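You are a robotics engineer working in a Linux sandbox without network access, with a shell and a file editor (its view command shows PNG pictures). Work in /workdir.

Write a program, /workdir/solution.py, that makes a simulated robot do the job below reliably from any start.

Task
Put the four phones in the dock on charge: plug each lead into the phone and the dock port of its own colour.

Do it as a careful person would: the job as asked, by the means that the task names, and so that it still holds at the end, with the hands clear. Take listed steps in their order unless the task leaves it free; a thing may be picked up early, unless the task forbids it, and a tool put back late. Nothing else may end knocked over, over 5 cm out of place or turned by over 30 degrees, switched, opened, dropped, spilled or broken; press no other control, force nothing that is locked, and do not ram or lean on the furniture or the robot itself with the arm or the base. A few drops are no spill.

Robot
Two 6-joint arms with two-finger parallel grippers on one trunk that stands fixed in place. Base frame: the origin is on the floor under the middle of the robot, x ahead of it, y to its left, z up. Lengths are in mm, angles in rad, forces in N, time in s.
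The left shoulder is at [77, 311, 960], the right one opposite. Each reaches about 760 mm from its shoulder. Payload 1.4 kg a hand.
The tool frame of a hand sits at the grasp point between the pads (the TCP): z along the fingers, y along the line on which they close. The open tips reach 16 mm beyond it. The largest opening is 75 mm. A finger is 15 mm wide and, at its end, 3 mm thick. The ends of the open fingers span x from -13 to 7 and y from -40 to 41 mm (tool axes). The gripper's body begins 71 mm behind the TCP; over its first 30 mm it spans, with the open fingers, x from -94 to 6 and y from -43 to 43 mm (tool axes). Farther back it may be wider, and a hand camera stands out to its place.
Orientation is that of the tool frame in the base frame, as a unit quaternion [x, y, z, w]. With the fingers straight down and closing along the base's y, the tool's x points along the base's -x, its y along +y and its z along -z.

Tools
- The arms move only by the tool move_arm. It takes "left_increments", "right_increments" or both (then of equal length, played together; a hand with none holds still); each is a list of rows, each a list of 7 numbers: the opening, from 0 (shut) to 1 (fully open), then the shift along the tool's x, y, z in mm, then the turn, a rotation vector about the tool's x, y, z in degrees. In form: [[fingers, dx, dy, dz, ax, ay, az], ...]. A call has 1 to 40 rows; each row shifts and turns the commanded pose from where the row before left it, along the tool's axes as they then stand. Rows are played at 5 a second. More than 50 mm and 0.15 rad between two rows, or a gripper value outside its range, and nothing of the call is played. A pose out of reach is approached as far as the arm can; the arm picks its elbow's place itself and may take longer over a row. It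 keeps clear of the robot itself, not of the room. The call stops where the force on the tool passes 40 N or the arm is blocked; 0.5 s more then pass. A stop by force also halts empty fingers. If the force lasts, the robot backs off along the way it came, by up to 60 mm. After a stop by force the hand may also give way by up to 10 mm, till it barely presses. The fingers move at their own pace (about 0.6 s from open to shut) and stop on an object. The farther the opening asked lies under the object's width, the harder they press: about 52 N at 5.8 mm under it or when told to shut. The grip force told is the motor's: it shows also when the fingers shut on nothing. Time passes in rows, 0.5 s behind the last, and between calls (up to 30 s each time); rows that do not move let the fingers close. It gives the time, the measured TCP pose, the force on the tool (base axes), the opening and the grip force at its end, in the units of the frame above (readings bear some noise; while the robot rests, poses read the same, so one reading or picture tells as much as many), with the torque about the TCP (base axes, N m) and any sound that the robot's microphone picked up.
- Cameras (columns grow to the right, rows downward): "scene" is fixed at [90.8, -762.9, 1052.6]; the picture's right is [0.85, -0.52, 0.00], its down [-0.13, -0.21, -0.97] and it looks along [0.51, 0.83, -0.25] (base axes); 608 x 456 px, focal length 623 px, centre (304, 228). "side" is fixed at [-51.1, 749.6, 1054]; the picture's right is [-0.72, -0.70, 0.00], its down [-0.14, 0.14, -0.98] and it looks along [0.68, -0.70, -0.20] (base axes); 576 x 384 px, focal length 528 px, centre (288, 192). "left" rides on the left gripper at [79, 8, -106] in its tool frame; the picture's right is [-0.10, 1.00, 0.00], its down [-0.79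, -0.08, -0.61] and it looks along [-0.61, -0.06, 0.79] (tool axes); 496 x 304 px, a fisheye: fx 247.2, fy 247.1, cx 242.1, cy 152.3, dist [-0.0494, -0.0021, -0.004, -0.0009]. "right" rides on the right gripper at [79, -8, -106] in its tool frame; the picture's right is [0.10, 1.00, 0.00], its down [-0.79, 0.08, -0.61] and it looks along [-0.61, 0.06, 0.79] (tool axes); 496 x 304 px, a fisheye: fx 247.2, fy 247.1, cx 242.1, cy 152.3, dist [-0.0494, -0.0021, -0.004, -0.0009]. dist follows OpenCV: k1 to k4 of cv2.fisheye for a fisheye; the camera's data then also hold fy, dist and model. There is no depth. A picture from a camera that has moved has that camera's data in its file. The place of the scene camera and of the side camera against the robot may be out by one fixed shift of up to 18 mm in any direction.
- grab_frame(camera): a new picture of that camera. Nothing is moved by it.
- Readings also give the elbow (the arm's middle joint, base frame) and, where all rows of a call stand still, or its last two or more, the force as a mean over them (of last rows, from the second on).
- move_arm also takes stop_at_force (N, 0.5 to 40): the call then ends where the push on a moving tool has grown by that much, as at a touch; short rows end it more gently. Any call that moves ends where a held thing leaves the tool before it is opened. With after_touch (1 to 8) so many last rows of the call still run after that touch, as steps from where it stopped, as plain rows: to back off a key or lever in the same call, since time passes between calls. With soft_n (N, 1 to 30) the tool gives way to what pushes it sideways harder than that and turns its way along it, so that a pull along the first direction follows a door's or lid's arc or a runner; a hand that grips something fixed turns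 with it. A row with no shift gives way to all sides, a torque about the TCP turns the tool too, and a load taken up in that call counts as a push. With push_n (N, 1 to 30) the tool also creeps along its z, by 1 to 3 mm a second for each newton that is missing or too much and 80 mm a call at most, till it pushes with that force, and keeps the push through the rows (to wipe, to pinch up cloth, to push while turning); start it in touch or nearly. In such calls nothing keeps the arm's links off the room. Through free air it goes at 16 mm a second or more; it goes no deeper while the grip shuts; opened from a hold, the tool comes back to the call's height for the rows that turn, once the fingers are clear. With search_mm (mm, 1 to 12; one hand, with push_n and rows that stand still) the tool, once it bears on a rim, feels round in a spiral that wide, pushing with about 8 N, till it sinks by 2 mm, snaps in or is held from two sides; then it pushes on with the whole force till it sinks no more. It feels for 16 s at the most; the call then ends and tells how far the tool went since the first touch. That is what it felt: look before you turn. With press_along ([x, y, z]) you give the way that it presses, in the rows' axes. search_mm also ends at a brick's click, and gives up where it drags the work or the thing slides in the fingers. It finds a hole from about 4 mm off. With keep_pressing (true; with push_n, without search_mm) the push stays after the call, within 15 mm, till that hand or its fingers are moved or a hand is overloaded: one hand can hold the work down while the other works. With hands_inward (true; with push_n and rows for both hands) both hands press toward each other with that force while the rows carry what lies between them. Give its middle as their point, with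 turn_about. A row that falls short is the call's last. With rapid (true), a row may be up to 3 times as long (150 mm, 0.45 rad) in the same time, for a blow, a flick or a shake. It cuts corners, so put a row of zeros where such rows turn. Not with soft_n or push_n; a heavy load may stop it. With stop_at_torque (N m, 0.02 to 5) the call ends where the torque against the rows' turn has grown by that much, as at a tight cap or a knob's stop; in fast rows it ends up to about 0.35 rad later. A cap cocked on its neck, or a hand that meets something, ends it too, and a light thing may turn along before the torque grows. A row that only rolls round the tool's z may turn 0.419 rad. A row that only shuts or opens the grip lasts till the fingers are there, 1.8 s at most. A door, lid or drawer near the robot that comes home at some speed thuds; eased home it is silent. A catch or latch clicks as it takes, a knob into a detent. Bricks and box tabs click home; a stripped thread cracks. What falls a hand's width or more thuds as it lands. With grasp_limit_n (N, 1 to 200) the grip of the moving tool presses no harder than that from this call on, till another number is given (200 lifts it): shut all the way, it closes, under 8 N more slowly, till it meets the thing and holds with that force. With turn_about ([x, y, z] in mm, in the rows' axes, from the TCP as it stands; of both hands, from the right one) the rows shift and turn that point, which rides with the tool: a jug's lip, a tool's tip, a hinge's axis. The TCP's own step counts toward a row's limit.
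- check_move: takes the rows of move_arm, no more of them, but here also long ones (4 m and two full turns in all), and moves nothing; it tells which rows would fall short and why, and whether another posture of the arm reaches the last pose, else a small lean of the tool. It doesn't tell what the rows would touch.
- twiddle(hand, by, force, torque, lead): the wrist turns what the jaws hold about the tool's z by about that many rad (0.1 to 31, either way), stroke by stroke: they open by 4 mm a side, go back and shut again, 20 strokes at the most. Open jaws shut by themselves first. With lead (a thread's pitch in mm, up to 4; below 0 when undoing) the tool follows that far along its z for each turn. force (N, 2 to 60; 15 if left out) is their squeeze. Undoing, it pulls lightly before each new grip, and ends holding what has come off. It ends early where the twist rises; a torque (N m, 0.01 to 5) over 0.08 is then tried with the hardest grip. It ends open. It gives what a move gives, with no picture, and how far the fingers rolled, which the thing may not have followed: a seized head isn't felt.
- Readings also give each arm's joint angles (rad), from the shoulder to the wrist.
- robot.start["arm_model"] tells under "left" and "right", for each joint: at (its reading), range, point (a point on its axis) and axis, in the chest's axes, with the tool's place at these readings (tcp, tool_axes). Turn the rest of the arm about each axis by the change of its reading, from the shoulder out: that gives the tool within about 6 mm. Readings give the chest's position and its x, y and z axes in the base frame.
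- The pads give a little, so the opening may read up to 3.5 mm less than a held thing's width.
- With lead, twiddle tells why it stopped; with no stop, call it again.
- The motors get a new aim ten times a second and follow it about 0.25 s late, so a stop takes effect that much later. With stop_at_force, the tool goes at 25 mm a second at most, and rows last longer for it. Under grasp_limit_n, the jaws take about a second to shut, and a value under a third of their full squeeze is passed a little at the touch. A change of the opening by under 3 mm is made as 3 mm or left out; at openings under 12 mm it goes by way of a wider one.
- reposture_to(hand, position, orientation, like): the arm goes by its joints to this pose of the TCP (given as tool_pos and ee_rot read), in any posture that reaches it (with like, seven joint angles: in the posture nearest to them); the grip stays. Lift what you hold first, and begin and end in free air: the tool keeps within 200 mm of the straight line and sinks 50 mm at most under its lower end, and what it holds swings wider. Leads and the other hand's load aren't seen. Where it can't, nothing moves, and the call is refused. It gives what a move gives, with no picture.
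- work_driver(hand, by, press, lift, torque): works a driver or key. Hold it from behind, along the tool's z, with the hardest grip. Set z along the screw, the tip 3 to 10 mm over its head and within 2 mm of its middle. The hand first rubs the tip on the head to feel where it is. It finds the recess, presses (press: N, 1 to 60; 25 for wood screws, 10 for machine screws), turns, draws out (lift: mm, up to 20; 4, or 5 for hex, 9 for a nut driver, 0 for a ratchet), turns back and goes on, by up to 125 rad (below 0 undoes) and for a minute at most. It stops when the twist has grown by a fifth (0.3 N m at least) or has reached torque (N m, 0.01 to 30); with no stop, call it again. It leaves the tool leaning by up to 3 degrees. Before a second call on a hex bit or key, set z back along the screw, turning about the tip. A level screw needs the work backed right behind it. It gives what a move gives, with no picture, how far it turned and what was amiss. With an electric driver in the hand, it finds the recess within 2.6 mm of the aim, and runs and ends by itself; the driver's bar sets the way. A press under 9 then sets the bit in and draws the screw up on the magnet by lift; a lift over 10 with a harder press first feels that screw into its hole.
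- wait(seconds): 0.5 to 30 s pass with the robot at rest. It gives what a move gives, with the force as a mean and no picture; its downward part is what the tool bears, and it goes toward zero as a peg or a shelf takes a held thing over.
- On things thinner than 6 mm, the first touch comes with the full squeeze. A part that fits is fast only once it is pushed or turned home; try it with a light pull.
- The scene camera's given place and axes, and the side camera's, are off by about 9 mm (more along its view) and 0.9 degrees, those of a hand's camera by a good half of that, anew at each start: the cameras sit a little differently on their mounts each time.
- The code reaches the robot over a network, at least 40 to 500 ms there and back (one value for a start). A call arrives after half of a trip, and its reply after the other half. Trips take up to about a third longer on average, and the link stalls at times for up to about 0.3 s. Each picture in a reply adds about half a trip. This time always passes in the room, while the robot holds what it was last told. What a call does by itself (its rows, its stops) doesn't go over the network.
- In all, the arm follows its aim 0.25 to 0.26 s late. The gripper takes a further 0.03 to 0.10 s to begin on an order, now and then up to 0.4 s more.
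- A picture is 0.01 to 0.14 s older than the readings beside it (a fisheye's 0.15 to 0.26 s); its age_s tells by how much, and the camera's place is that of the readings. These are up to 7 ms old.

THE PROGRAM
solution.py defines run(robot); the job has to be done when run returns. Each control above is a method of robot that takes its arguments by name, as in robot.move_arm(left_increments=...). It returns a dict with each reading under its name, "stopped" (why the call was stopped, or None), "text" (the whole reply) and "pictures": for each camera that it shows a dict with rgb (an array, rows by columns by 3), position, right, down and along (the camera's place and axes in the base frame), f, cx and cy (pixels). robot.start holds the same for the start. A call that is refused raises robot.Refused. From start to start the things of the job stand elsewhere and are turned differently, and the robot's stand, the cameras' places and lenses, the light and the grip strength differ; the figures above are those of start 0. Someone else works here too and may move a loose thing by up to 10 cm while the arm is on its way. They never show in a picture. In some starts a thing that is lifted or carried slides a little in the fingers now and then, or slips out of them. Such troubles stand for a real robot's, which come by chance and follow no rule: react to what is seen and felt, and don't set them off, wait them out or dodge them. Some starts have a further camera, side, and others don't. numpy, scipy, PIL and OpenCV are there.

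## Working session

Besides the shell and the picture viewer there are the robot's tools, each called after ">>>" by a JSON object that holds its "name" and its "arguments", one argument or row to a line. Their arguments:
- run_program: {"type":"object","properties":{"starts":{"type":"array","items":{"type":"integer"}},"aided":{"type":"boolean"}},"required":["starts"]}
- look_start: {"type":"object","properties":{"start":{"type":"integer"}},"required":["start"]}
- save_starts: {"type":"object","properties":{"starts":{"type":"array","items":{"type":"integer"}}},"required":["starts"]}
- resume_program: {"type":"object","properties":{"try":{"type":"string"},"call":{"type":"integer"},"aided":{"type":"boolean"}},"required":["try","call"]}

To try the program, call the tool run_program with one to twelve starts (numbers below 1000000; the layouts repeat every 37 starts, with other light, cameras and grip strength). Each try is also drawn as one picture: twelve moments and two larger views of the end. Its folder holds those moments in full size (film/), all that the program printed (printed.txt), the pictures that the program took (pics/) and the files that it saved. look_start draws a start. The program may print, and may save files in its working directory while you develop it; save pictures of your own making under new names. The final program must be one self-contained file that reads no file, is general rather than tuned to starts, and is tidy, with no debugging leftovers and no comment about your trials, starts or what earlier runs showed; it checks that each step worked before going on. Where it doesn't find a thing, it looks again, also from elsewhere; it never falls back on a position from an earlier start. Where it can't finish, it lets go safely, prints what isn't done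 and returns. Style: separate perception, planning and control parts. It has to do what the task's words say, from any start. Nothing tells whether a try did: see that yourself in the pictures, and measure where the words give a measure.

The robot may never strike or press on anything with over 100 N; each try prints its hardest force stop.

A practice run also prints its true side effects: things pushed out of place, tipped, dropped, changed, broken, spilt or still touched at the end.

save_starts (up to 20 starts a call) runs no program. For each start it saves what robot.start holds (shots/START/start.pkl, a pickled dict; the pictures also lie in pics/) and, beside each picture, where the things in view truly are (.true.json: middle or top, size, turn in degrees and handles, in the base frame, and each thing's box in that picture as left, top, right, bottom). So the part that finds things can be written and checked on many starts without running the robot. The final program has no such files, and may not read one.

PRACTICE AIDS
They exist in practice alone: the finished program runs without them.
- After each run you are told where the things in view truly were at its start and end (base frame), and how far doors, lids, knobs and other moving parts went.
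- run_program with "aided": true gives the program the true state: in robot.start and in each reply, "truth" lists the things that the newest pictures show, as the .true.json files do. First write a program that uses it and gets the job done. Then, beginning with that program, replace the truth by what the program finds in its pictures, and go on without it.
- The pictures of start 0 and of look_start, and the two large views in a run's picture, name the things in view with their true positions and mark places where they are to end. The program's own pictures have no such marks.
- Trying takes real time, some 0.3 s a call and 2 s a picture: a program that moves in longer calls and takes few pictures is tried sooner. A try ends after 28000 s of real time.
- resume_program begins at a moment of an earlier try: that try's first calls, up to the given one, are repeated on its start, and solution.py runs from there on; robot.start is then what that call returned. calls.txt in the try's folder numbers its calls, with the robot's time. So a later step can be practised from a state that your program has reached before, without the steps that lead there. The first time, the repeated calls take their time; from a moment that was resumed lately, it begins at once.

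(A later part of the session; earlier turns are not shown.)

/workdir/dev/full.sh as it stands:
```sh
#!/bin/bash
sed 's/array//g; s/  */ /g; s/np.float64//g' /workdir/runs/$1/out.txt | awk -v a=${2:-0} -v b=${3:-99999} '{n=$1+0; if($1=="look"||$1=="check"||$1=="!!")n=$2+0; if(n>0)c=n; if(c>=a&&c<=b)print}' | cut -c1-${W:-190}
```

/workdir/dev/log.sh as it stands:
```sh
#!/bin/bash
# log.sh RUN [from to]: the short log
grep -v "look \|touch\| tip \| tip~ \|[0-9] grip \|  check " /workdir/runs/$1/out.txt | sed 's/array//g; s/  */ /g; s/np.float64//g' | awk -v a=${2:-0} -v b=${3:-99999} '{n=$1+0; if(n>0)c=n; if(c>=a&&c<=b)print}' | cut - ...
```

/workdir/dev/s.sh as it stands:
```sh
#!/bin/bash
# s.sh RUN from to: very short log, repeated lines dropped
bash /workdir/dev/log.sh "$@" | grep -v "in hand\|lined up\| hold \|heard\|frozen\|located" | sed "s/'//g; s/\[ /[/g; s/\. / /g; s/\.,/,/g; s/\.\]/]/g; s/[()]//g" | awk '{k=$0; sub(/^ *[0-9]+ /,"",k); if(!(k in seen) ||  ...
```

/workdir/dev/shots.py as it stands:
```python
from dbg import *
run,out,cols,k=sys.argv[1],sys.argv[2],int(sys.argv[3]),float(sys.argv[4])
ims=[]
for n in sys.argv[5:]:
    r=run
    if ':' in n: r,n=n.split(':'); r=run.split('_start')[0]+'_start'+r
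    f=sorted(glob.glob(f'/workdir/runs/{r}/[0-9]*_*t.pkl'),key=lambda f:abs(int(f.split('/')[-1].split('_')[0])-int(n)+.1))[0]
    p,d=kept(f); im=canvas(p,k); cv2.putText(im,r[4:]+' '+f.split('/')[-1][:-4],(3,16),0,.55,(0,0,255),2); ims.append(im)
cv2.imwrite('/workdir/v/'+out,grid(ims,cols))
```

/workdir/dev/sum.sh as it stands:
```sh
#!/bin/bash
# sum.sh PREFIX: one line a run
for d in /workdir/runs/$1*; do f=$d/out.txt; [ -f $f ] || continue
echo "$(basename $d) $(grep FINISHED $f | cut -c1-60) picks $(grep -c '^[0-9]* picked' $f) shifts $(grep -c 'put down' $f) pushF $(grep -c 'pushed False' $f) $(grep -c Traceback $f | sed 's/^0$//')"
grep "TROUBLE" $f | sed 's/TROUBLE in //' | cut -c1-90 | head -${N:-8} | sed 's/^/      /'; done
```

>>> {"name": "run_program", "arguments": {
  "starts": [51,53,54,55,56,57,58,59,60,61,62,63],
  "aided": true
}}

```text
start 51: the program ran to its end; ended at 1604 s after 1314 calls; force stops 1, the hardest at 40 N; side effects: none; picture: runs/041_start51/film.png
truly, at the start (base frame, mm): yellow lead middle [356.0, 498.0, 722.0]; wide yellow plug middle [419.0, 560.0, 724.0], turned -59.0 degrees; slim yellow plug middle [440.0, 524.0, 724.0], turned -59.0 degrees; purple lead middle [415.0, 446.0, 722.0]; wide purple plug middle [499.0, 472.0, 724.0], turned -86.0 degrees; slim purple plug middle [502.0, 431.0, 724.0], turned -86.0 degrees; green lead middle [463.0, -69.0, 722.0]; wide green plug middle [545.0, -31.0, 724.0], turned -86.0 degrees; slim green plug middle [548.0, -73.0, 724.0], turned -86.0 degrees; orange lead middle [350.0, -202.0, 722.0]; wide orange plug middle [418.0, -146.0, 724.0], turned -64.0 degrees; slim orange plug middle [437.0, -183.0, 724.0], turned -64.0 degrees; yellow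 phone middle [427.0, 268.0, 771.0], turned -91.0 degrees; purple phone middle [425.0, 186.0, 771.0], turned -91.0 degrees; charging dock middle [427.0, 145.0, 748.0], turned -91.0 degrees; curing lamp key middle [595.0, 440.0, 784.0], slid to -0.0 (shut 0.0, open 2.0)
truly, at the end (base frame, mm): yellow lead middle [331.0, 321.0, 743.0]; wide yellow plug middle [418.0, 325.0, 742.0], turned -101.0 degrees; slim yellow plug middle [410.0, 283.0, 771.0], turned -100.0 degrees; purple lead middle [317.0, 242.0, 743.0]; wide purple plug middle [403.0, 244.0, 742.0], turned -101.0 degrees; slim purple plug middle [395.0, 205.0, 771.0], turned -100.0 degrees; green lead middle [296.0, 114.0, 751.0]; wide green plug middle [372.0, 83.0, 742.0], turned -101.0 degrees; slim green plug middle [380.0, 124.0, 771.0], turned -101.0 degrees; orange lead middle [282.0, 35.0, 746.0]; wide orange plug middle [357.0, 2.0, 742.0], turned -101.0 degrees; slim orange plug middle [365.0, 42.0, 771.0], turned -101.0 degrees; curing lamp key middle [595.0, 440.0, 784.0], slid to -0.0 (shut 0.0, open 2.0); ultraviolet curing lamp middle [595.0, 480.0, 752.0], turned -90.0 degrees; yellow phone middle [491.0, 268.0, 771.0], turned -100.0 degrees; green circuit board middle [582.0, 329.0, 721.0], turned 91.0 degrees
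truly, parts that move: curing lamp key slides from 0 (shut) to 2 (open) mm: -0 at the start, -0 to -0 on the way, -0 at the end
Setback: the left arm was held up.
Setback: the plug does not show between the fingers.
Setback: there is no way to the port.
Setback: the plug is not between the fingers.

start 53: the program ran to its end; ended at 844 s after 610 calls; force stops 0; side effects: none; picture: runs/041_start53/film.png
truly, at the start (base frame, mm): yellow lead middle [498.0, 529.0, 722.0]; wide yellow plug middle [581.0, 499.0, 724.0], turned -124.0 degrees; slim yellow plug middle [557.0, 464.0, 724.0], turned -124.0 degrees; purple lead middle [458.0, 334.0, 722.0]; wide purple plug middle [532.0, 382.0, 724.0], turned -71.0 degrees; slim purple plug middle [545.0, 342.0, 724.0], turned -71.0 degrees; green lead middle [435.0, -122.0, 722.0]; wide green plug middle [523.0, -116.0, 724.0], turned -100.0 degrees; slim green plug middle [516.0, -157.0, 724.0], turned -100.0 degrees; orange lead middle [607.0, -167.0, 722.0]; wide orange plug middle [664.0, -99.0, 724.0], turned -54.0 degrees; slim orange plug middle [689.0, -133.0, 724.0], turned -54.0 degrees; yellow phone middle [497.0, 237.0, 771.0], turned -87.0 degrees; purple phone middle [501.0, 155.0, 771.0], turned -87.0 degrees; green phone middle [504.0, 73.0, 771.0], turned -87.0 degrees; charging dock middle [506.0, 114.0, 748.0], turned -87.0 degrees
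truly, at the end (base frame, mm): yellow lead middle [333.0, 240.0, 743.0]; wide yellow plug middle [415.0, 268.0, 742.0], turned -85.0 degrees; slim yellow plug middle [418.0, 226.0, 771.0], turned -84.0 degrees; purple lead middle [341.0, 156.0, 743.0]; wide purple plug middle [422.0, 186.0, 742.0], turned -85.0 degrees; slim purple plug middle [426.0, 145.0, 771.0], turned -85.0 degrees; green lead middle [355.0, 40.0, 745.0]; wide green plug middle [436.0, 24.0, 742.0], turned -91.0 degrees; slim green plug middle [434.0, 64.0, 771.0], turned -84.0 degrees; orange lead middle [366.0, -58.0, 747.0]; wide orange plug middle [446.0, -59.0, 742.0], turned -85.0 degrees; slim orange plug middle [442.0, -19.0, 771.0], turned -85.0 degrees; yellow phone middle [500.0, 234.0, 771.0], turned -85.0 degrees; microfibre cloth middle [696.0, -227.0, 723.0], its own corners [[765.0, -294.0, 723.0], [760.0, -164.0, 725.0], [631.0, -163.0, 723.0], [635.0, -292.0, 723.0]], 100% lying open; orange phone middle [524.0, -11.0, 771.0], turned -85.0 degrees; curing lamp key middle [695.0, 390.0, 784.0], slid to -0.0 (shut 0.0, open 2.0)
truly, parts that move: curing lamp key slides from 0 (shut) to 2 (open) mm: -0 at the start, -0 to -0 on the way, -0 at the end; new phone battery pull tab turns from -9 (shut) to 180 (open) degrees: -9 at the start, -9 to -9 on the way, -9 at the end

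start 54: the program ran to its end; ended at 850 s after 592 calls; force stops 0; side effects: none; picture: runs/041_start54/film.png
truly, at the start (base frame, mm): yellow lead middle [421.0, 327.0, 722.0]; wide yellow plug middle [509.0, 338.0, 724.0], turned -97.0 degrees; slim yellow plug middle [504.0, 296.0, 724.0], turned -97.0 degrees; purple lead middle [483.0, 261.0, 722.0]; wide purple plug middle [571.0, 243.0, 724.0], turned -119.0 degrees; slim purple plug middle [551.0, 206.0, 724.0], turned -119.0 degrees; green lead middle [446.0, -300.0, 722.0]; wide green plug middle [531.0, -277.0, 724.0], turned -88.0 degrees; slim green plug middle [532.0, -319.0, 724.0], turned -88.0 degrees; orange lead middle [427.0, -418.0, 722.0]; wide orange plug middle [506.0, -380.0, 724.0], turned -78.0 degrees; slim orange plug middle [515.0, -421.0, 724.0], turned -78.0 degrees; orange phone middle [485.0, -164.0, 771.0], turned -86.0 degrees; green phone middle [480.0, -82.0, 771.0], turned -86.0 degrees; charging dock middle [481.0, -41.0, 748.0], turned -86.0 degrees; purple phone middle [475.0, 0.0, 771.0], turned -86.0 degrees
truly, at the end (base frame, mm): yellow lead middle [303.0, 93.0, 742.0]; wide yellow plug middle [385.0, 118.0, 742.0], turned -86.0 degrees; slim yellow plug middle [388.0, 76.0, 771.0], turned -86.0 degrees; purple lead middle [309.0, 5.0, 742.0]; wide purple plug middle [391.0, 36.0, 742.0], turned -86.0 degrees; slim purple plug middle [393.0, -5.0, 771.0], turned -86.0 degrees; green lead middle [320.0, -117.0, 746.0]; wide green plug middle [401.0, -128.0, 742.0], turned -87.0 degrees; slim green plug middle [399.0, -88.0, 771.0], turned -86.0 degrees; orange lead middle [326.0, -200.0, 746.0]; wide orange plug middle [406.0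, -210.0, 742.0], turned -87.0 degrees; slim orange plug middle [404.0, -169.0, 771.0], turned -86.0 degrees; orange phone middle [486.0, -164.0, 771.0], turned -86.0 degrees; microfibre cloth middle [646.0, -377.0, 723.0], its own corners [[715.0, -444.0, 723.0], [711.0, -314.0, 725.0], [581.0, -313.0, 723.0], [585.0, -442.0, 723.0]], 100% lying open; ultraviolet curing lamp middle [645.0, 280.0, 752.0], turned -90.0 degrees; curing lamp key middle [645.0, 240.0, 784.0], slid to -0.0 (shut 0.0, open 2.0)
truly, parts that move: curing lamp key slides from 0 (shut) to 2 (open) mm: -0 at the start, -0 to -0 on the way, -0 at the end

start 55: the program ran to its end; ended at 905 s after 623 calls; force stops 0; side effects: none; picture: runs/041_start55/film.png
truly, at the start (base frame, mm): yellow lead middle [409.0, 464.0, 722.0]; wide yellow plug middle [494.0, 484.0, 724.0], turned -90.0 degrees; slim yellow plug middle [494.0, 442.0, 724.0], turned -90.0 degrees; purple lead middle [420.0, 387.0, 722.0]; wide purple plug middle [508.0, 388.0, 724.0], turned -103.0 degrees; slim purple plug middle [498.0, 347.0, 724.0], turned -103.0 degrees; green lead middle [464.0, -133.0, 722.0]; wide green plug middle [547.0, -101.0, 724.0], turned -83.0 degrees; slim green plug middle [552.0, -142.0, 724.0], turned -83.0 degrees; orange lead middle [351.0, -193.0, 722.0]; wide orange plug middle [439.0, -204.0, 724.0], turned -111.0 degrees; slim orange plug middle [424.0, -243.0, 724.0], turned -111.0 degrees; orange phone middle [510.0, -8.0, 771.0], turned -86.0 degrees; green phone middle [505.0, 74.0, 771.0], turned -86.0 degrees; charging dock middle [505.0, 115.0, 748.0], turned -86.0 degrees; purple phone middle [499.0, 156.0, 771.0], turned -86.0 degrees
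truly, at the end (base frame, mm): yellow lead middle [327.0, 248.0, 742.0]; wide yellow plug middle [409.0, 273.0, 742.0], turned -87.0 degrees; slim yellow plug middle [412.0, 232.0, 771.0], turned -86.0 degrees; purple lead middle [332.0, 165.0, 742.0]; wide purple plug middle [415.0, 191.0, 742.0], turned -86.0 degrees; slim purple plug middle [418.0, 150.0, 771.0], turned -86.0 degrees; green lead middle [347.0, 34.0, 747.0]; wide green plug middle [426.0, 27.0, 742.0], turned -86.0 degrees; slim green plug middle [423.0, 68.0, 771.0], turned -86.0 degrees; orange lead middle [351.0, -40.0, 746.0]; wide orange plug middle [432.0, -54.0, 742.0], turned -86.0 degrees; slim orange plug middle [429.0, -14.0, 771.0], turned -86.0 degrees; yellow phone middle [494.0, 238.0, 771.0], turned -86.0 degrees; microfibre cloth middle [646.0, -227.0, 723.0], its own corners [[715.0, -294.0, 723.0], [711.0, -164.0, 725.0], [581.0, -163.0, 723.0], [585.0, -292.0, 723.0]], 100% lying open; curing lamp key middle [645.0, 390.0, 784.0], slid to -0.0 (shut 0.0, open 2.0); ultraviolet curing lamp middle [645.0, 430.0, 752.0], turned -90.0 degrees
truly, parts that move: curing lamp key slides from 0 (shut) to 2 (open) mm: -0 at the start, -0 to -0 on the way, -0 at the end

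start 56: the program ran to its end; ended at 797 s after 585 calls; force stops 1, the hardest at 40 N; side effects: none; picture: runs/041_start56/film.png
truly, at the start (base frame, mm): yellow lead middle [524.0, 340.0, 722.0]; wide yellow plug middle [608.0, 365.0, 724.0], turned -88.0 degrees; slim yellow plug middle [610.0, 323.0, 724.0], turned -88.0 degrees; purple lead middle [417.0, 268.0, 722.0]; wide purple plug middle [502.0, 289.0, 724.0], turned -90.0 degrees; slim purple plug middle [502.0, 247.0, 724.0], turned -90.0 degrees; green lead middle [503.0, -262.0, 722.0]; wide green plug middle [581.0, -222.0, 724.0], turned -77.0 degrees; slim green plug middle [591.0, -263.0, 724.0], turned -77.0 degrees; orange lead middle [407.0, -307.0, 722.0]; wide orange plug middle [493.0, -326.0, 724.0], turned -116.0 degrees; slim orange plug middle [475.0, -364.0, 724.0], turned -116.0 degrees; yellow phone middle [550.0, 126.0, 771.0], turned -96.0 degrees; purple phone middle [541.0, 44.0, 771.0], turned -96.0 degrees; green phone middle [532.0, -37.0, 771.0], turned -96.0 degrees; charging dock middle [539.0, 3.0, 748.0], turned -96.0 degrees
truly, at the end (base frame, mm): yellow lead middle [387.0, 166.0, 742.0]; wide yellow plug middle [473.0, 175.0, 742.0], turned -96.0 degrees; slim yellow plug middle [468.0, 135.0, 771.0], turned -96.0 degrees; purple lead middle [378.0, 81.0, 743.0]; wide purple plug middle [464.0, 94.0, 742.0], turned -96.0 degrees; slim purple plug middle [459.0, 54.0, 771.0], turned -96.0 degrees; green lead middle [369.0, -55.0, 746.0]; wide green plug middle [446.0, -69.0, 742.0], turned -97.0 degrees; slim green plug middle [450.0, -30.0, 771.0], turned -96.0 degrees; orange lead middle [359.0, -126.0, 746.0]; wide orange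 plug middle [437.0, -151.0, 742.0], turned -96.0 degrees; slim orange plug middle [442.0, -110.0, 771.0], turned -96.0 degrees; curing lamp key middle [695.0, 290.0, 784.0], slid to -0.0 (shut 0.0, open 2.0); ultraviolet curing lamp middle [695.0, 330.0, 752.0], turned -90.0 degrees; yellow phone middle [550.0, 125.0, 771.0], turned -97.0 degrees; green circuit board middle [675.0, 180.0, 721.0], turned 85.0 degrees
truly, parts that move: curing lamp key slides from 0 (shut) to 2 (open) mm: -0 at the start, -0 to -0 on the way, -0 at the end
Setback: the left arm was held up.

start 57: the program ran to its end; ended at 1202 s after 715 calls; force stops 0; side effects: ch purple lead a on the floor; ch purple lead c on the floor; picture: runs/041_start57/film.png
truly, at the start (base frame, mm): yellow lead middle [476.0, 276.0, 722.0]; wide yellow plug middle [533.0, 343.0, 724.0], turned -54.0 degrees; slim yellow plug middle [558.0, 309.0, 724.0], turned -54.0 degrees; purple lead middle [564.0, 304.0, 723.0]; wide purple plug middle [652.0, 321.0, 724.0], turned -101.0 degrees; slim purple plug middle [644.0, 280.0, 724.0], turned -101.0 degrees; green lead middle [421.0, -237.0, 722.0]; wide green plug middle [505.0, -211.0, 724.0], turned -86.0 degrees; slim green plug middle [508.0, -253.0, 724.0], turned -86.0 degrees; orange lead middle [674.0, -230.0, 722.0]; wide orange plug middle [755.0, -194.0, 724.0], turned -80.0 degrees; slim orange plug middle [762.0, -235.0, 724.0], turned -80.0 degrees
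truly, at the end (base frame, mm): yellow lead middle [399.0, 145.0, 743.0]; wide yellow plug middle [483.0, 169.0, 742.0], turned -89.0 degrees; slim yellow plug middle [482.0, 129.0, 771.0], turned -89.0 degrees; purple lead middle [431.0, 39.0, 3.0]; wide purple plug middle [360.0, 137.0, 6.0], turned -120.0 degrees; slim purple plug middle [351.0, -28.0, 5.0], turned -98.0 degrees; green lead middle [407.0, -58.0, 746.0]; wide green plug middle [488.0, -78.0, 742.0], turned -89.0 degrees; slim green plug middle [487.0, -36.0, 771.0], turned -88.0 degrees; orange lead middle [410.0, -152.0, 746.0]; wide orange plug middle [489.0, -160.0, 742.0], turned -89.0 degrees; slim orange plug middle [489.0, -119.0, 771.0], turned -89.0 degrees; yellow phone middle [565.0, 130.0, 771.0], turned -89.0 degrees; orange phone middle [571.0, -117.0, 771.0], turned -89.0 degrees; curing lamp key middle [745.0, 290.0, 784.0], slid to -0.0 (shut 0.0, open 2.0); ultraviolet curing lamp middle [745.0, 330.0, 752.0], turned -90.0 degrees
truly, parts that move: curing lamp key slides from 0 (shut) to 2 (open) mm: -0 at the start, -0 to -0 on the way, -0 at the end; new phone battery pull tab turns from -9 (shut) to 180 (open) degrees: -9 at the start, -9 to -9 on the way, -9 at the end
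Setback: the fingers did not meet the bench.
Not done: the wide plug of the purple lead is not in its port.
Not done: the slim plug of the purple lead is not in its port.

start 58: the program ran to its end; ended at 991 s after 615 calls; force stops 0; side effects: none; picture: runs/041_start58/film.png
truly, at the start (base frame, mm): yellow lead middle [329.0, 435.0, 722.0]; wide yellow plug middle [413.0, 409.0, 724.0], turned -122.0 degrees; slim yellow plug middle [391.0, 373.0, 724.0], turned -122.0 degrees; purple lead middle [444.0, 299.0, 722.0]; wide purple plug middle [527.0, 329.0, 724.0], turned -84.0 degrees; slim purple plug middle [532.0, 287.0, 724.0], turned -84.0 degrees; green lead middle [548.0, -156.0, 722.0]; wide green plug middle [632.0, -130.0, 724.0], turned -87.0 degrees; slim green plug middle [634.0, -172.0, 724.0], turned -87.0 degrees; orange lead middle [395.0, -297.0, 722.0]; wide orange plug middle [483.0, -290.0, 724.0], turned -99.0 degrees; slim orange plug middle [476.0, -331.0, 724.0], turned -99.0 degrees; yellow phone middle [504.0, 179.0, 771.0], turned -95.0 degrees; purple phone middle [496.0, 98.0, 771.0], turned -95.0 degrees; orange phone middle [481.0, -65.0, 772.0], turned -95.0 degrees; green phone middle [489.0, 16.0, 772.0], turned -95.0 degrees
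truly, at the end (base frame, mm): yellow lead middle [340.0, 212.0, 743.0]; wide yellow plug middle [426.0, 228.0, 742.0], turned -95.0 degrees; slim yellow plug middle [422.0, 187.0, 771.0], turned -95.0 degrees; purple lead middle [333.0, 131.0, 743.0]; wide purple plug middle [418.0, 146.0, 742.0], turned -95.0 degrees; slim purple plug middle [415.0, 106.0, 771.0], turned -95.0 degrees; green lead middle [373.0, 45.0, 737.0]; wide green plug middle [403.0, -17.0, 742.0], turned -96.0 degrees; slim green plug middle [407.0, 23.0, 771.0], turned -95.0 degrees; orange lead middle [318.0, -76.0, 746.0]; wide orange plug middle [396.0, -99.0, 742.0], turned -95.0 degrees; slim orange plug middle [400.0, -57.0, 771.0], turned -95.0 degrees; curing lamp key middle [645.0, 340.0, 784.0], slid to -0.0 (shut 0.0, open 2.0); ultraviolet curing lamp middle [645.0, 380.0, 752.0], turned -90.0 degrees; yellow phone middle [504.0, 179.0, 771.0], turned -95.0 degrees; green circuit board middle [625.0, 230.0, 721.0], turned 85.0 degrees
truly, parts that move: curing lamp key slides from 0 (shut) to 2 (open) mm: -0 at the start, -0 to -0 on the way, -0 at the end

start 59: the program ran to its end; ended at 1513 s after 1146 calls; force stops 1, the hardest at 40 N; side effects: ch purple lead a on the floor; ch purple lead c on the floor; picture: runs/041_start59/film.png
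truly, at the start (base frame, mm): yellow lead middle [492.0, 324.0, 722.0]; wide yellow plug middle [576.0, 352.0, 724.0], turned -85.0 degrees; slim yellow plug middle [580.0, 310.0, 724.0], turned -85.0 degrees; purple lead middle [556.0, 178.0, 722.0]; wide purple plug middle [625.0, 232.0, 724.0], turned -66.0 degrees; slim purple plug middle [643.0, 194.0, 724.0], turned -66.0 degrees; green lead middle [466.0, -255.0, 722.0]; wide green plug middle [554.0, -257.0, 724.0], turned -105.0 degrees; slim green plug middle [543.0, -298.0, 724.0], turned -105.0 degrees; orange lead middle [530.0, -426.0, 722.0]; wide orange plug middle [606.0, -383.0, 724.0], turned -74.0 degrees; slim orange plug middle [618.0, -423.0, 724.0], turned -74.0 degrees
truly, at the end (base frame, mm): yellow lead middle [381.0, 103.0, 739.0]; wide yellow plug middle [465.0, 121.0, 742.0], turned -91.0 degrees; slim yellow plug middle [463.0, 78.0, 770.0], turned -89.0 degrees; purple lead middle [366.0, 240.0, 8.0]; wide purple plug middle [343.0, 131.0, 8.0], turned -37.0 degrees; slim purple plug middle [435.0, 271.0, 7.0], turned 29.0 degrees; green lead middle [382.0, -103.0, 745.0]; wide green plug middle [461.0, -126.0, 742.0], turned -91.0 degrees; slim green plug middle [462.0, -84.0, 771.0], turned -91.0 degrees; orange lead middle [380.0, -194.0, 744.0]; wide orange plug middle [460.0, -208.0, 742.0], turned -91.0 degrees; slim orange plug middle [459.0, -168.0, 771.0], turned -91.0 degrees; orange phone middle [541.0, -169.0, 771.0], turned -91.0 degrees; yellow phone middle [545.0, 78.0, 771.0], turned -90.0 degrees; curing lamp key middle [745.0, 240.0, 784.0], slid to -0.0 (shut 0.0, open 2.0); ultraviolet curing lamp middle [745.0, 280.0, 752.0], turned -90.0 degrees
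truly, parts that move: curing lamp key slides from 0 (shut) to 2 (open) mm: -0 at the start, -0 to -0 on the way, -0 at the end
Setback: the dock is not where it was.
Setback: the grip closed to 6.9 mm on the slim plug.
Setback: the grip closed to 6.9 mm on the slim plug.
Setback: the grip closed to 6.9 mm on the slim plug.
Setback: the grip closed to 6.9 mm on the slim plug.
Not done: the wide plug of the purple lead is not in its port.
Not done: the slim plug of the purple lead is not in its port.

start 60: the program ran to its end; ended at 936 s after 692 calls; force stops 0; side effects: none; picture: runs/041_start60/film.png
truly, at the start (base frame, mm): yellow lead middle [442.0, 329.0, 722.0]; wide yellow plug middle [527.0, 305.0, 724.0], turned -120.0 degrees; slim yellow plug middle [506.0, 269.0, 724.0], turned -119.0 degrees; purple lead middle [519.0, 229.0, 722.0]; wide purple plug middle [606.0, 247.0, 724.0], turned -91.0 degrees; slim purple plug middle [604.0, 205.0, 724.0], turned -92.0 degrees; green lead middle [629.0, -276.0, 722.0]; wide green plug middle [706.0, -234.0, 724.0], turned -76.0 degrees; slim green plug middle [717.0, -275.0, 724.0], turned -76.0 degrees; orange lead middle [492.0, -351.0, 722.0]; wide orange plug middle [580.0, -360.0, 724.0], turned -110.0 degrees; slim orange plug middle [566.0, -400.0, 724.0], turned -110.0 degrees; orange phone middle [542.0, -146.0, 771.0], turned -89.0 degrees; yellow phone middle [539.0, 100.0, 771.0], turned -89.0 degrees; purple phone middle [540.0, 18.0, 771.0], turned -89.0 degrees; green phone middle [541.0, -64.0, 771.0], turned -89.0 degrees
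truly, at the end (base frame, mm): yellow lead middle [373.0, 120.0, 742.0]; wide yellow plug middle [458.0, 141.0, 742.0], turned -90.0 degrees; slim yellow plug middle [457.0, 101.0, 771.0], turned -89.0 degrees; purple lead middle [375.0, 41.0, 742.0]; wide purple plug middle [458.0, 59.0, 742.0], turned -90.0 degrees; slim purple plug middle [459.0, 19.0, 771.0], turned -89.0 degrees; green lead middle [382.0, -99.0, 745.0]; wide green plug middle [460.0, -105.0, 742.0], turned -90.0 degrees; slim green plug middle [460.0, -65.0, 771.0], turned -89.0 degrees; orange lead middle [380.0, -173.0, 747.0]; wide orange plug middle [461.0, -187.0, 742.0], turned -90.0 degrees; slim orange plug middle [461.0, -147.0, 771.0], turned -89.0 degrees; orange phone middle [543.0, -146.0, 771.0], turned -89.0 degrees; ultraviolet curing lamp middle [695.0, 280.0, 752.0], turned -90.0 degrees; curing lamp key middle [695.0, 240.0, 784.0], slid to -0.0 (shut 0.0, open 2.0); yellow phone middle [539.0, 101.0, 771.0], turned -89.0 degrees
truly, parts that move: curing lamp key slides from 0 (shut) to 2 (open) mm: -0 at the start, -0 to -0 on the way, -0 at the end; new phone battery pull tab turns from -9 (shut) to 180 (open) degrees: -9 at the start, -9 to -9 on the way, -9 at the end

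start 61: the program ran to its end; ended at 874 s after 657 calls; force stops 0; side effects: none; picture: runs/041_start61/film.png
truly, at the start (base frame, mm): yellow lead middle [361.0, 465.0, 722.0]; wide yellow plug middle [443.0, 497.0, 724.0], turned -82.0 degrees; slim yellow plug middle [449.0, 455.0, 724.0], turned -82.0 degrees; purple lead middle [457.0, 410.0, 722.0]; wide purple plug middle [540.0, 440.0, 724.0], turned -84.0 degrees; slim purple plug middle [545.0, 398.0, 724.0], turned -84.0 degrees; green lead middle [551.0, -51.0, 722.0]; wide green plug middle [639.0, -39.0, 724.0], turned -96.0 degrees; slim green plug middle [635.0, -81.0, 724.0], turned -96.0 degrees; orange lead middle [389.0, -133.0, 722.0]; wide orange plug middle [471.0, -164.0, 724.0], turned -125.0 degrees; slim orange plug middle [447.0, -199.0, 724.0], turned -125.0 degrees; yellow phone middle [484.0, 293.0, 771.0], turned -94.0 degrees; purple phone middle [478.0, 211.0, 771.0], turned -94.0 degrees; orange phone middle [467.0, 47.0, 771.0], turned -94.0 degrees; charging dock middle [479.0, 170.0, 748.0], turned -94.0 degrees
truly, at the end (base frame, mm): yellow lead middle [320.0, 322.0, 743.0]; wide yellow plug middle [405.0, 339.0, 742.0], turned -94.0 degrees; slim yellow plug middle [403.0, 298.0, 771.0], turned -94.0 degrees; purple lead middle [315.0, 244.0, 743.0]; wide purple plug middle [400.0, 258.0, 742.0], turned -95.0 degrees; slim purple plug middle [397.0, 217.0, 771.0], turned -94.0 degrees; green lead middle [315.0, 97.0, 748.0]; wide green plug middle [388.0, 94.0, 742.0], turned -94.0 degrees; slim green plug middle [391.0, 134.0, 771.0], turned -94.0 degrees; orange lead middle [304.0, 36.0, 745.0]; wide orange plug middle [383.0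, 12.0, 742.0], turned -94.0 degrees; slim orange plug middle [386.0, 52.0, 771.0], turned -94.0 degrees; yellow phone middle [485.0, 293.0, 771.0], turned -94.0 degrees; curing lamp key middle [645.0, 440.0, 784.0], slid to -0.0 (shut 0.0, open 2.0); ultraviolet curing lamp middle [645.0, 480.0, 752.0], turned -90.0 degrees; green circuit board middle [625.0, 330.0, 721.0], turned 85.0 degrees
truly, parts that move: curing lamp key slides from 0 (shut) to 2 (open) mm: -0 at the start, -0 to -0 on the way, -0 at the end; new phone battery pull tab turns from -9 (shut) to 180 (open) degrees: -9 at the start, -9 to -9 on the way, -9 at the end

start 62: the program ran to its end; ended at 1146 s after 675 calls; force stops 0; side effects: none; picture: runs/041_start62/film.png
truly, at the start (base frame, mm): yellow lead middle [485.0, 538.0, 722.0]; wide yellow plug middle [573.0, 536.0, 724.0], turned -105.0 degrees; slim yellow plug middle [562.0, 495.0, 724.0], turned -105.0 degrees; purple lead middle [513.0, 440.0, 722.0]; wide purple plug middle [601.0, 448.0, 724.0], turned -98.0 degrees; slim purple plug middle [595.0, 407.0, 724.0], turned -98.0 degrees; green lead middle [481.0, -90.0, 722.0]; wide green plug middle [568.0, -72.0, 724.0], turned -92.0 degrees; slim green plug middle [567.0, -114.0, 724.0], turned -92.0 degrees; orange lead middle [420.0, -141.0, 722.0]; wide orange plug middle [506.0, -159.0, 724.0], turned -115.0 degrees; slim orange plug middle [489.0, -197.0, 724.0], turned -115.0 degrees; orange phone middle [605.0, 40.0, 771.0], turned -89.0 degrees; green phone middle [603.0, 122.0, 771.0], turned -89.0 degrees; charging dock middle [605.0, 163.0, 748.0], turned -89.0 degrees; purple phone middle [601.0, 204.0, 771.0], turned -89.0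 degrees
truly, at the end (base frame, mm): yellow lead middle [458.0, 318.0, 743.0]; wide yellow plug middle [543.0, 335.0, 742.0], turned -93.0 degrees; slim yellow plug middle [542.0, 293.0, 771.0], turned -93.0 degrees; purple lead middle [455.0, 239.0, 742.0]; wide purple plug middle [539.0, 253.0, 742.0], turned -93.0 degrees; slim purple plug middle [537.0, 211.0, 771.0], turned -93.0 degrees; green lead middle [413.0, -5.0, 722.0]; wide green plug middle [487.0, -33.0, 724.0], turned -131.0 degrees; slim green plug middle [479.0, -74.0, 724.0], turned -129.0 degrees; orange lead middle [448.0, 32.0, 746.0]; wide orange plug middle [526.0, 7.0, 742.0], turned -93.0 degrees; slim orange plug middle [529.0, 48.0, 771.0], turned -93.0 degrees; yellow phone middle [624.0, 289.0, 771.0], turned -93.0 degrees; purple phone middle [620.0, 207.0, 771.0], turned -93.0 degrees; curing lamp key middle [745.0, 440.0, 784.0], slid to -0.0 (shut 0.0, open 2.0); ultraviolet curing lamp middle [745.0, 480.0, 752.0], turned -90.0 degrees
truly, parts that move: curing lamp key slides from 0 (shut) to 2 (open) mm: -0 at the start, -0 to -0 on the way, -0 at the end
Setback: the plug has tipped in the fingers.
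Not done: the wide plug of the green lead is not in its port.
Not done: the slim plug of the green lead is not in its port.

start 63: the program ran to its end; ended at 833 s after 608 calls; force stops 0; side effects: none; picture: runs/041_start63/film.png
truly, at the start (base frame, mm): yellow lead middle [420.0, 430.0, 723.0]; wide yellow plug middle [483.0, 488.0, 724.0], turned -60.0 degrees; slim yellow plug middle [506.0, 455.0, 724.0], turned -64.0 degrees; purple lead middle [413.0, 377.0, 723.0]; wide purple plug middle [500.0, 385.0, 725.0], turned -101.0 degrees; slim purple plug middle [496.0, 342.0, 724.0], turned -99.0 degrees; green lead middle [518.0, -147.0, 722.0]; wide green plug middle [600.0, -112.0, 724.0], turned -81.0 degrees; slim green plug middle [604.0, -153.0, 724.0], turned -81.0 degrees; orange lead middle [416.0, -214.0, 722.0]; wide orange plug middle [499.0, -211.0, 724.0], turned -103.0 degrees; slim orange plug middle [503.0, -229.0, 724.0], turned -89.0 degrees; yellow phone middle [530.0, 230.0, 771.0], turned -95.0 degrees; purple phone middle [523.0, 148.0, 771.0], turned -95.0 degrees; green phone middle [516.0, 66.0, 771.0], turned -95.0 degrees; charging dock middle [522.0, 107.0, 748.0], turned -95.0 degrees
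truly, at the end (base frame, mm): yellow lead middle [368.0, 254.0, 741.0]; wide yellow plug middle [452.0, 278.0, 742.0], turned -95.0 degrees; slim yellow plug middle [449.0, 237.0, 771.0], turned -95.0 degrees; purple lead middle [363.0, 196.0, 742.0]; wide purple plug middle [445.0, 196.0, 742.0], turned -96.0 degrees; slim purple plug middle [442.0, 156.0, 771.0], turned -95.0 degrees; green lead middle [355.0, 45.0, 745.0]; wide green plug middle [431.0, 32.0, 742.0], turned -95.0 degrees; slim green plug middle [434.0, 73.0, 771.0], turned -95.0 degrees; orange lead middle [346.0, -25.0, 745.0]; wide orange plug middle [424.0, -49.0, 742.0], turned -95.0 degrees; slim orange plug middle [427.0, -9.0, 771.0], turned -95.0 degrees; yellow phone middle [531.0, 230.0, 771.0], turned -95.0 degrees; curing lamp key middle [695.0, 390.0, 784.0], slid to -0.0 (shut 0.0, open 2.0); ultraviolet curing lamp middle [695.0, 430.0, 752.0], turned -90.0 degrees; green circuit board middle [675.0, 280.0, 721.0], turned 85.0 degrees
truly, parts that move: curing lamp key slides from 0 (shut) to 2 (open) mm: -0 at the start, -0 to -0 on the way, -0 at the end
```

```bash
cd /workdir/dev; bash sum.sh 041; bash s.sh 041_start57 0 260
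```

```text
041_start51 FINISHED 8 calls 1314 clock 1603.7 picks 15 shifts 6 pushF 1 
      82 push_dock_back the left arm was held up
      447 examine_plug the plug does not show between the fingers
      543 sight_dock the dock is not where it was
      547 sight_dock the dock is not where it was
      897 plan_carry there is no way to the port
      932 pick_up the plug is not between the fingers
041_start53 FINISHED 8 calls 610 clock 843.7 picks 9 shifts 1 pushF 0 
041_start54 FINISHED 8 calls 592 clock 849.7 picks 8 shifts 0 pushF 0 
041_start55 FINISHED 8 calls 623 clock 905.0 picks 9 shifts 2 pushF 0 
041_start56 FINISHED 8 calls 585 clock 797.3 picks 8 shifts 0 pushF 0 
041_start57 FINISHED 6 calls 715 clock 1201.6 picks 7 shifts 1 pushF 0 
      130 touch_bench the fingers did not meet the bench
041_start58 FINISHED 8 calls 615 clock 990.6 picks 9 shifts 1 pushF 0 
041_start59 FINISHED 6 calls 1146 clock 1512.6 picks 11 shifts 5 pushF 0 
      153 sight_dock the dock is not where it was
      235 close_on the grip closed to 6.9 mm on the slim plug
      269 close_on the grip closed to 6.9 mm on the slim plug
      294 close_on the grip closed to 6.9 mm on the slim plug
      338 close_on the grip closed to 6.9 mm on the slim plug
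041_start60 FINISHED 8 calls 692 clock 935.7 picks 9 shifts 2 pushF 0 
041_start61 FINISHED 8 calls 657 clock 874.0 picks 9 shifts 3 pushF 0 
041_start62 FINISHED 6 calls 675 clock 1145.4 picks 8 shifts 2 pushF 0 
      325 sight_dock the dock is not where it was
      393 examine_plug the plug has tipped in the fingers
041_start63 FINISHED 8 calls 608 clock 832.9 picks 9 shifts 2 pushF 0 
50 room 0
50 takers llllrrrr
== connect 1 t 49
 53 plugs purple [slim, [166, 271, 4, -12], 0.92, 332, wide, [174, 313, 4, -11], 0.91, 339]
 56 plugs purple [slim, [167, 269, 4, -12], 0.82, 162, wide, [175, 311, 4, -13], 0.94, 166]
63 picked slim w 11.8 [-0.1 -1.1 0.2] 0.85, 0.85
 64 carry [[165, 270, 22], [165, 270, 22], [-51, 250, 22], [-51, 41, 22], [-21, 41, 22], [-21, 41, 33]]
 93 pushed True [-3.9 1.3 2.4] [-13, 41, 51], 0, 90
105 seated slim purple -0.3 1.0, 1.0 {wide: [10, 258, 5], 46, 86, slim: [-13, 41, 51], 0, 90}
 108 plugs purple [wide, [21, 269, 4, 46], 0.92, 312]
 108 plan grip wide fussy None
 109 plan shift wide fussy None
 112 plan pull wide fussy [-19 226 0 46 -18 0] 16.0 [-110 154 0 46 -18 0]
119 pinched 1.3
-- recover
 144 plugs purple []
 172 plan comb [[-52, 11, 0, 0, -30, 0], [-52, 220, 0, 0, -30, 0], [20, 341, 0, 0, -30, 0]]
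180 raked [-14.5 283.7 26 4.4 -22 -16.7] [-0.3 0.9 -1.3]
185 seated slim purple None 0.17, 0.17 {wide: [-137, 135, -714], -31, 84, slim: [-149, -30, -715], -9, 96}
188 seated slim purple None 0.18, 0.22 {wide: [-137, 135, -714], -31, 84, slim: [-149, -30, -715], -9, 96}
== connect 0 t 272
 221 plugs yellow [slim, [54, 266, 3, -22], 0.81, 271, wide, [54, 359, 4, -0], 0.69, 281]
 224 plugs yellow [slim, [54, 264, 2, -25], 0.8, 165, wide, [55, 359, 3, -4], 0.84, 161]
232 picked slim w 11.8 [-1 -0.9 -0.2] 0.88, 0.88
 233 carry [[52, 266, 22], [52, 266, 22], [-51, 250, 22], [-51, 123, 22], [-21, 123, 22], [-21, 123, 33]]
 256 pushed True [-5.8 0 5.5] [-14, 124, 51], 0, 89
```

View /workdir/runs/041_start57/film.png

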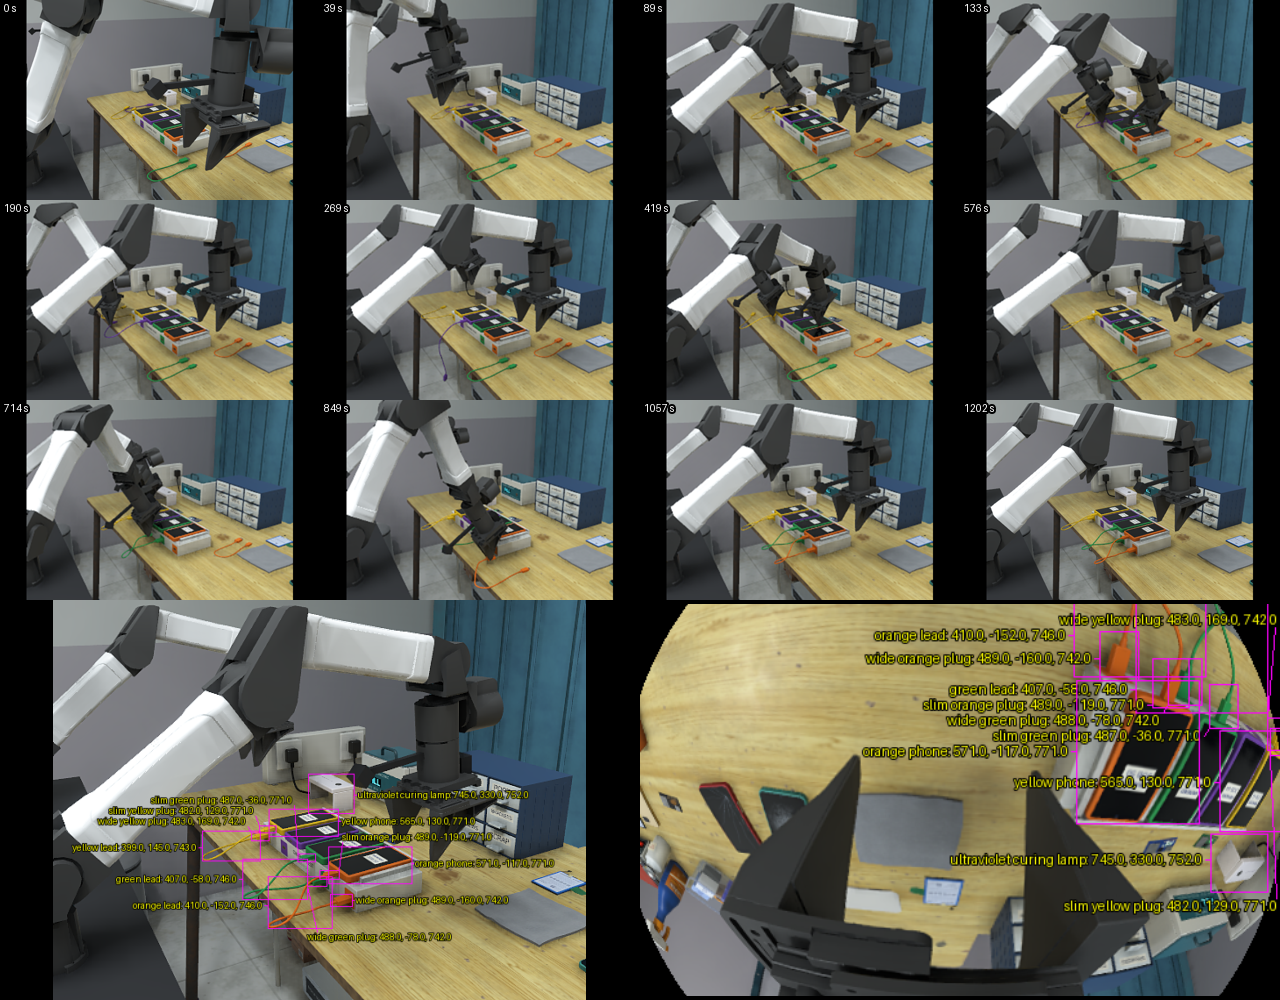

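```bash
cd /workdir/dev; bash s.sh 041_start59 0 480; python3 shots.py 041_start59 a.png 3 0.85 53 56 100 118 150 200 228 262 330
```

```text
50 room 0
50 takers llllrrrr
== connect 1 t 40
 53 plugs purple [slim, [154, 244, 4, 29], 0.72, 335, wide, [135, 281, 4, 27], 0.84, 319]
 53 plan grip slim fussy None
 57 plan shift slim fussy [137 235 4 34 -17 -18] 22.0 [97 250 4 34 -17 -18]
 59 plugs purple [slim, [153, 241, 4, 26], 0.5, 173, wide, [134, 279, 3, 28], 0.91, 169]
74 picked slim w 12.2 [0 -1 -0] 0.85, 0.85
83 put down [97.2 250.3 4.1 34.1 -17.2 -17.8]
 88 plugs purple [wide, [130, 288, 4, 27], 0.82, 315, slim, [124, 268, 4, 35], 0.75, 313]
 89 plan shift slim fussy None
 92 plan pull slim fussy [86 242 0 35 -18 -0] 16.0 [-83 175 0 35 -18 -0]
99 pinched 3.5
112 put down [-82.6 174.8 0 35.4 -18 -0 ]
 117 plugs purple [wide, [111, 288, 4, 33], 0.83, 307]
 120 plugs purple [wide, [123, 289, 4, 32], 0.86, 285]
 123 plugs purple [wide, [121, 289, 5, 34], 0.87, 284]
 126 plugs purple [slim, [-38, 203, 4, 70], 0.92, 263, wide, [133, 286, 4, 32], 0.89, 372]
 129 plugs purple [slim, [-37, 204, 4, 72], 0.63, 170]
138 picked slim w 11.7 [-0 -1 0.1] 0.79, 0.79
 139 carry [[-37, 203, 22], [-21, 41, 22], [-21, 41, 33]]
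153 TROUBLE in sight_dock the dock is not where it was
166 put down [-60.9 115.5 0 55.5 -30.1 -0.9]
-- recover
 223 plugs purple [wide, [127, 264, 4, 16], 0.77, 315, slim, [-27, 132, 4, 32], 0.6, 307]
 226 plugs purple []
235 TROUBLE in close_on the grip closed to 6.9 mm on the slim plug
 247 plugs purple [wide, [127, 264, 4, 16], 0.78, 317, slim, [-38, 130, 4, 13], 0.52, 309]
 250 plugs purple [slim, [-23, 131, 3, 11], 0.42, 183]
 281 plugs purple [wide, [127, 264, 4, 17], 0.9, 317, slim, [-36, 127, 4, 12], 0.53, 311]
 306 plugs purple [wide, [127, 264, 4, 17], 0.85, 315, slim, [-40, 128, 4, 9], 0.48, 309]
 350 plugs purple [wide, [127, 264, 4, 16], 0.86, 316, slim, [-42, 128, 4, 8], 0.5, 309]
 355 plan shift slim [-61 126 0 8 -18 0] 22.0 [-76 111 0 8 -18 0]
376 picked slim w 7.1 [0.4 -1 0.1] 0.33, 0.62
393 put down [-76 110.7 0 8.2 -18 0 ]
 398 plugs purple [wide, [108, 258, 4, 26], 0.79, 307]
 401 plugs purple [wide, [108, 258, 4, 25], 0.85, 261]
 404 plugs purple [wide, [107, 257, 4, 27], 0.88, 278]
 407 plugs purple [wide, [107, 259, 4, 26], 0.88, 352]
 410 plugs purple [wide, [107, 258, 3, 24], 0.76, 323]
 413 plugs purple [wide, [108, 257, 4, 28], 0.88, 371, slim, [-57, 209, 4, -10], 0.62, 351]
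 427 plugs purple [wide, [107, 257, 4, 29], 0.93, 339]
 430 plugs purple [wide, [107, 258, 3, 26], 0.87, 176]
439 picked wide w 14.7 [1.3 -1.1 0.3] 0.89, 0.91
 440 carry [[107, 259, 22], [107, 259, 22], [-53, 250, 22], [-53, 123, 22], [-23, 123, 22], [-23, 123, 22]]
 468 pushed True [-3.6 2.8 5.3] [-14, 81, 23], 1, 87
480 seated wide purple 0.2 1.0, 1.0 {wide: [-14, 81, 22], 1, 89, slim: [-78, 80, -185], 114, 97}
```

View /workdir/v/a.png

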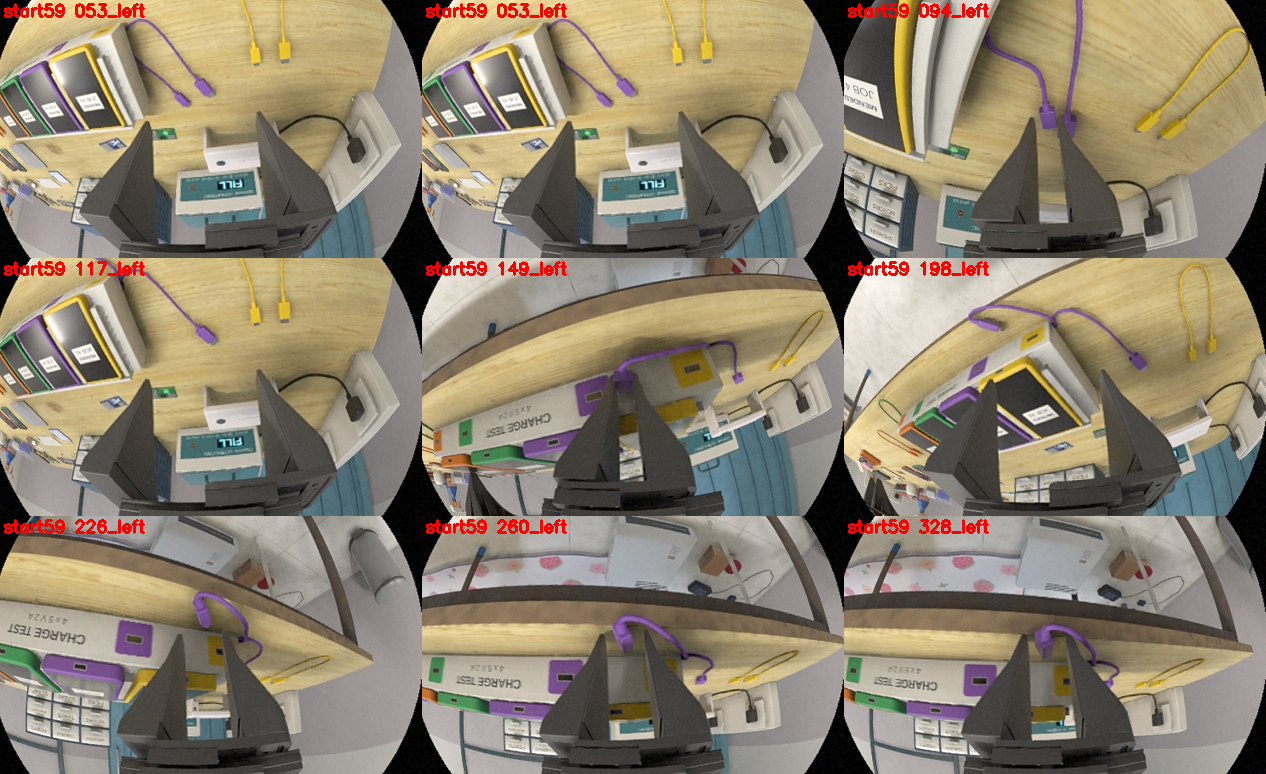

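```bash
cd /workdir/dev; bash full.sh 041_start59 92 200 | grep -v check | cut -c1-150; ls ../runs/041_start59/*.pkl | head -60 | xargs -n1 basename | tr '\n' ' '; python3 shots.py 041_start59 a.png 2 1.3 59 126 134 141 149 153
```

```text
 92 plan pull slim fussy [ 86. 242. 0. 35. -18. -0.] 16.0 [-83. 175. 0. 35. -18. -0.]
 look 94 left [ 86. 242. 28. 35. -18. -0.] [0. 0. 0. 0. 0. 0.] None
 98 touch [ 87.2 240.4 1. 35.3 -18. 0.3] aim [ 87.1 240.6] [-4.9 1.1 4.5]
99 pinched 3.5
 110 touch [-83. 174.5 0.7 35.2 -17.9 0.1] aim [-82.6 174.8] [10.8 0. 2.9]
112 put down [-82.6 174.8 0. 35.4 -18. -0. ]
 look 117 left [ 29. 281. 150. 0. -12. -0.] [0. 0. 0. 0. 0. 0.] None
 117 plugs purple [('wide', ([111., 288., 4., 33.]), 0.83, 307)]
 look 120 left [ 75. 239. 153. -3. -20. -0.] [-4.9 2.1 -1.1 0.6 -1.1 2.3] (103, 0.75)
 120 plugs purple [('wide', ([123., 289., 4., 32.]), 0.86, 285)]
 123 plugs purple [('wide', ([121., 289., 5., 34.]), 0.87, 284)]
 look 126 left [-11. 116. 138. -1. -5. -0.] [-13.3 6.2 2.5 0. 0.6 1.9] (301, 0.89)
 126 plugs purple [('slim', ([-38., 203., 4., 70.]), 0.92, 263), ('wide', ([133., 286., 4., 32.]), 0.89, 372)]
 127 grip [-44. 185. 0. 70. -30. 0.] 27.0
 look 129 left [-25. 178. 26. 71. -30. -2.] [ -7.5 -16.4 7.2 1.9 -0.3 0.7] (110, 0.82)
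 129 plugs purple [('slim', ([-37., 204., 4., 72.]), 0.63, 170)]
 136 touch [-44.5 184.4 -0.5 72. -29.8 -0.2] aim [-44.2 183.9] [ 0.3 -0.2 7. ]
138 picked slim w 11.7 [-0. -1. 0.1] (0.79, 0.79)
 139 carry [([-37., 203., 22.]), ([-21., 41., 22.]), ([-21., 41., 33.])]
 look 144 right [ 72. -156. 70. -6. -10. 0.] [-3.1 6.5 1.4 0.7 -0.3 5.8] (98, 0.8)
148 hold [ 67.5 -165.5 49.4 0.4 -9.3 -0.3] [-1.4 -0.6 24.9]
 look 149 left [-49. 86. 22. -4. -29. 12.] [0. 0. 0. 0. 0. 0.] None
 149 in hand [0.1 0.3 0. ] (([-20., 108., 26.]), -3, 89)
 look 152 left [-55. 67. 38. -6. -24. 12.] [0. 0. 0. 0. 0. 0.] None
 look 153 left [-55. 67. 38. -6. -24. 12.] [0. 0. 0. 0. 0. 0.] None
153 TROUBLE in sight_dock the dock is not where it was
 164 touch [-60.5 115.2 -0.4 55.1 -30.3 -0.6] aim [-60.9 115.5] [-5.2 1.2 9.1]
166 put down [-60.9 115.5 0. 55.5 -30.1 -0.9]
-- recover
 look 178 left [-29. 97. 151. -0. -5. -0.] [0. 0. 0. 0. 0. 0.] None
 look 189 left [-28. 100. 147. -1. -5. 0.] [-2.4 0. 5.4 -0.3 -0.6 0.8] (308, 0.89)
198 located left [461.1 -48.2 713.9 4.3 0.1 0.5 0.4 -0.9 0.8 -0.7] [ 1.7 -7.7 0.2]
011_left.pkl 014_left.pkl 017_left.pkl 020_left.pkl 031_right.pkl 034_right.pkl 037_right.pkl 040_right.pkl 053_left.pkl 059_left.pkl 066_left.pkl 073_left.pkl 088_left.pkl 094_left.pkl 1000_left.pkl 1003_left.pkl 1006_left.pkl 1009_left.pkl 1012_left.pkl 1015_left.pkl 1018_left.pkl 1021_left.pkl 1024_left.pkl 1027_left.pkl 1030_left.pkl 1033_left.pkl 1036_right.pkl 1042_left.pkl 1044_left.pkl 1045_left.pkl 1051_left.pkl 1053_left.pkl 1055_left.pkl 1057_left.pkl 1059_left.pkl 1061_left.pkl 1075_left.pkl 1078_left.pkl 1081_left.pkl 1086_right.pkl 1089_right.pkl 1092_right.pkl 1095_right.pkl 1100_left.pkl 1103_left.pkl 1106_left.pkl 1109_left.pkl 1112_left.pkl 1115_left.pkl 1118_left.pkl 1121_left.pkl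 1124_left.pkl 1127_left.pkl 1130_left.pkl 1135_right.pkl 1138_right.pkl 1141_right.pkl 1144_right.pkl 117_left.pkl 120_left.pkl 
```

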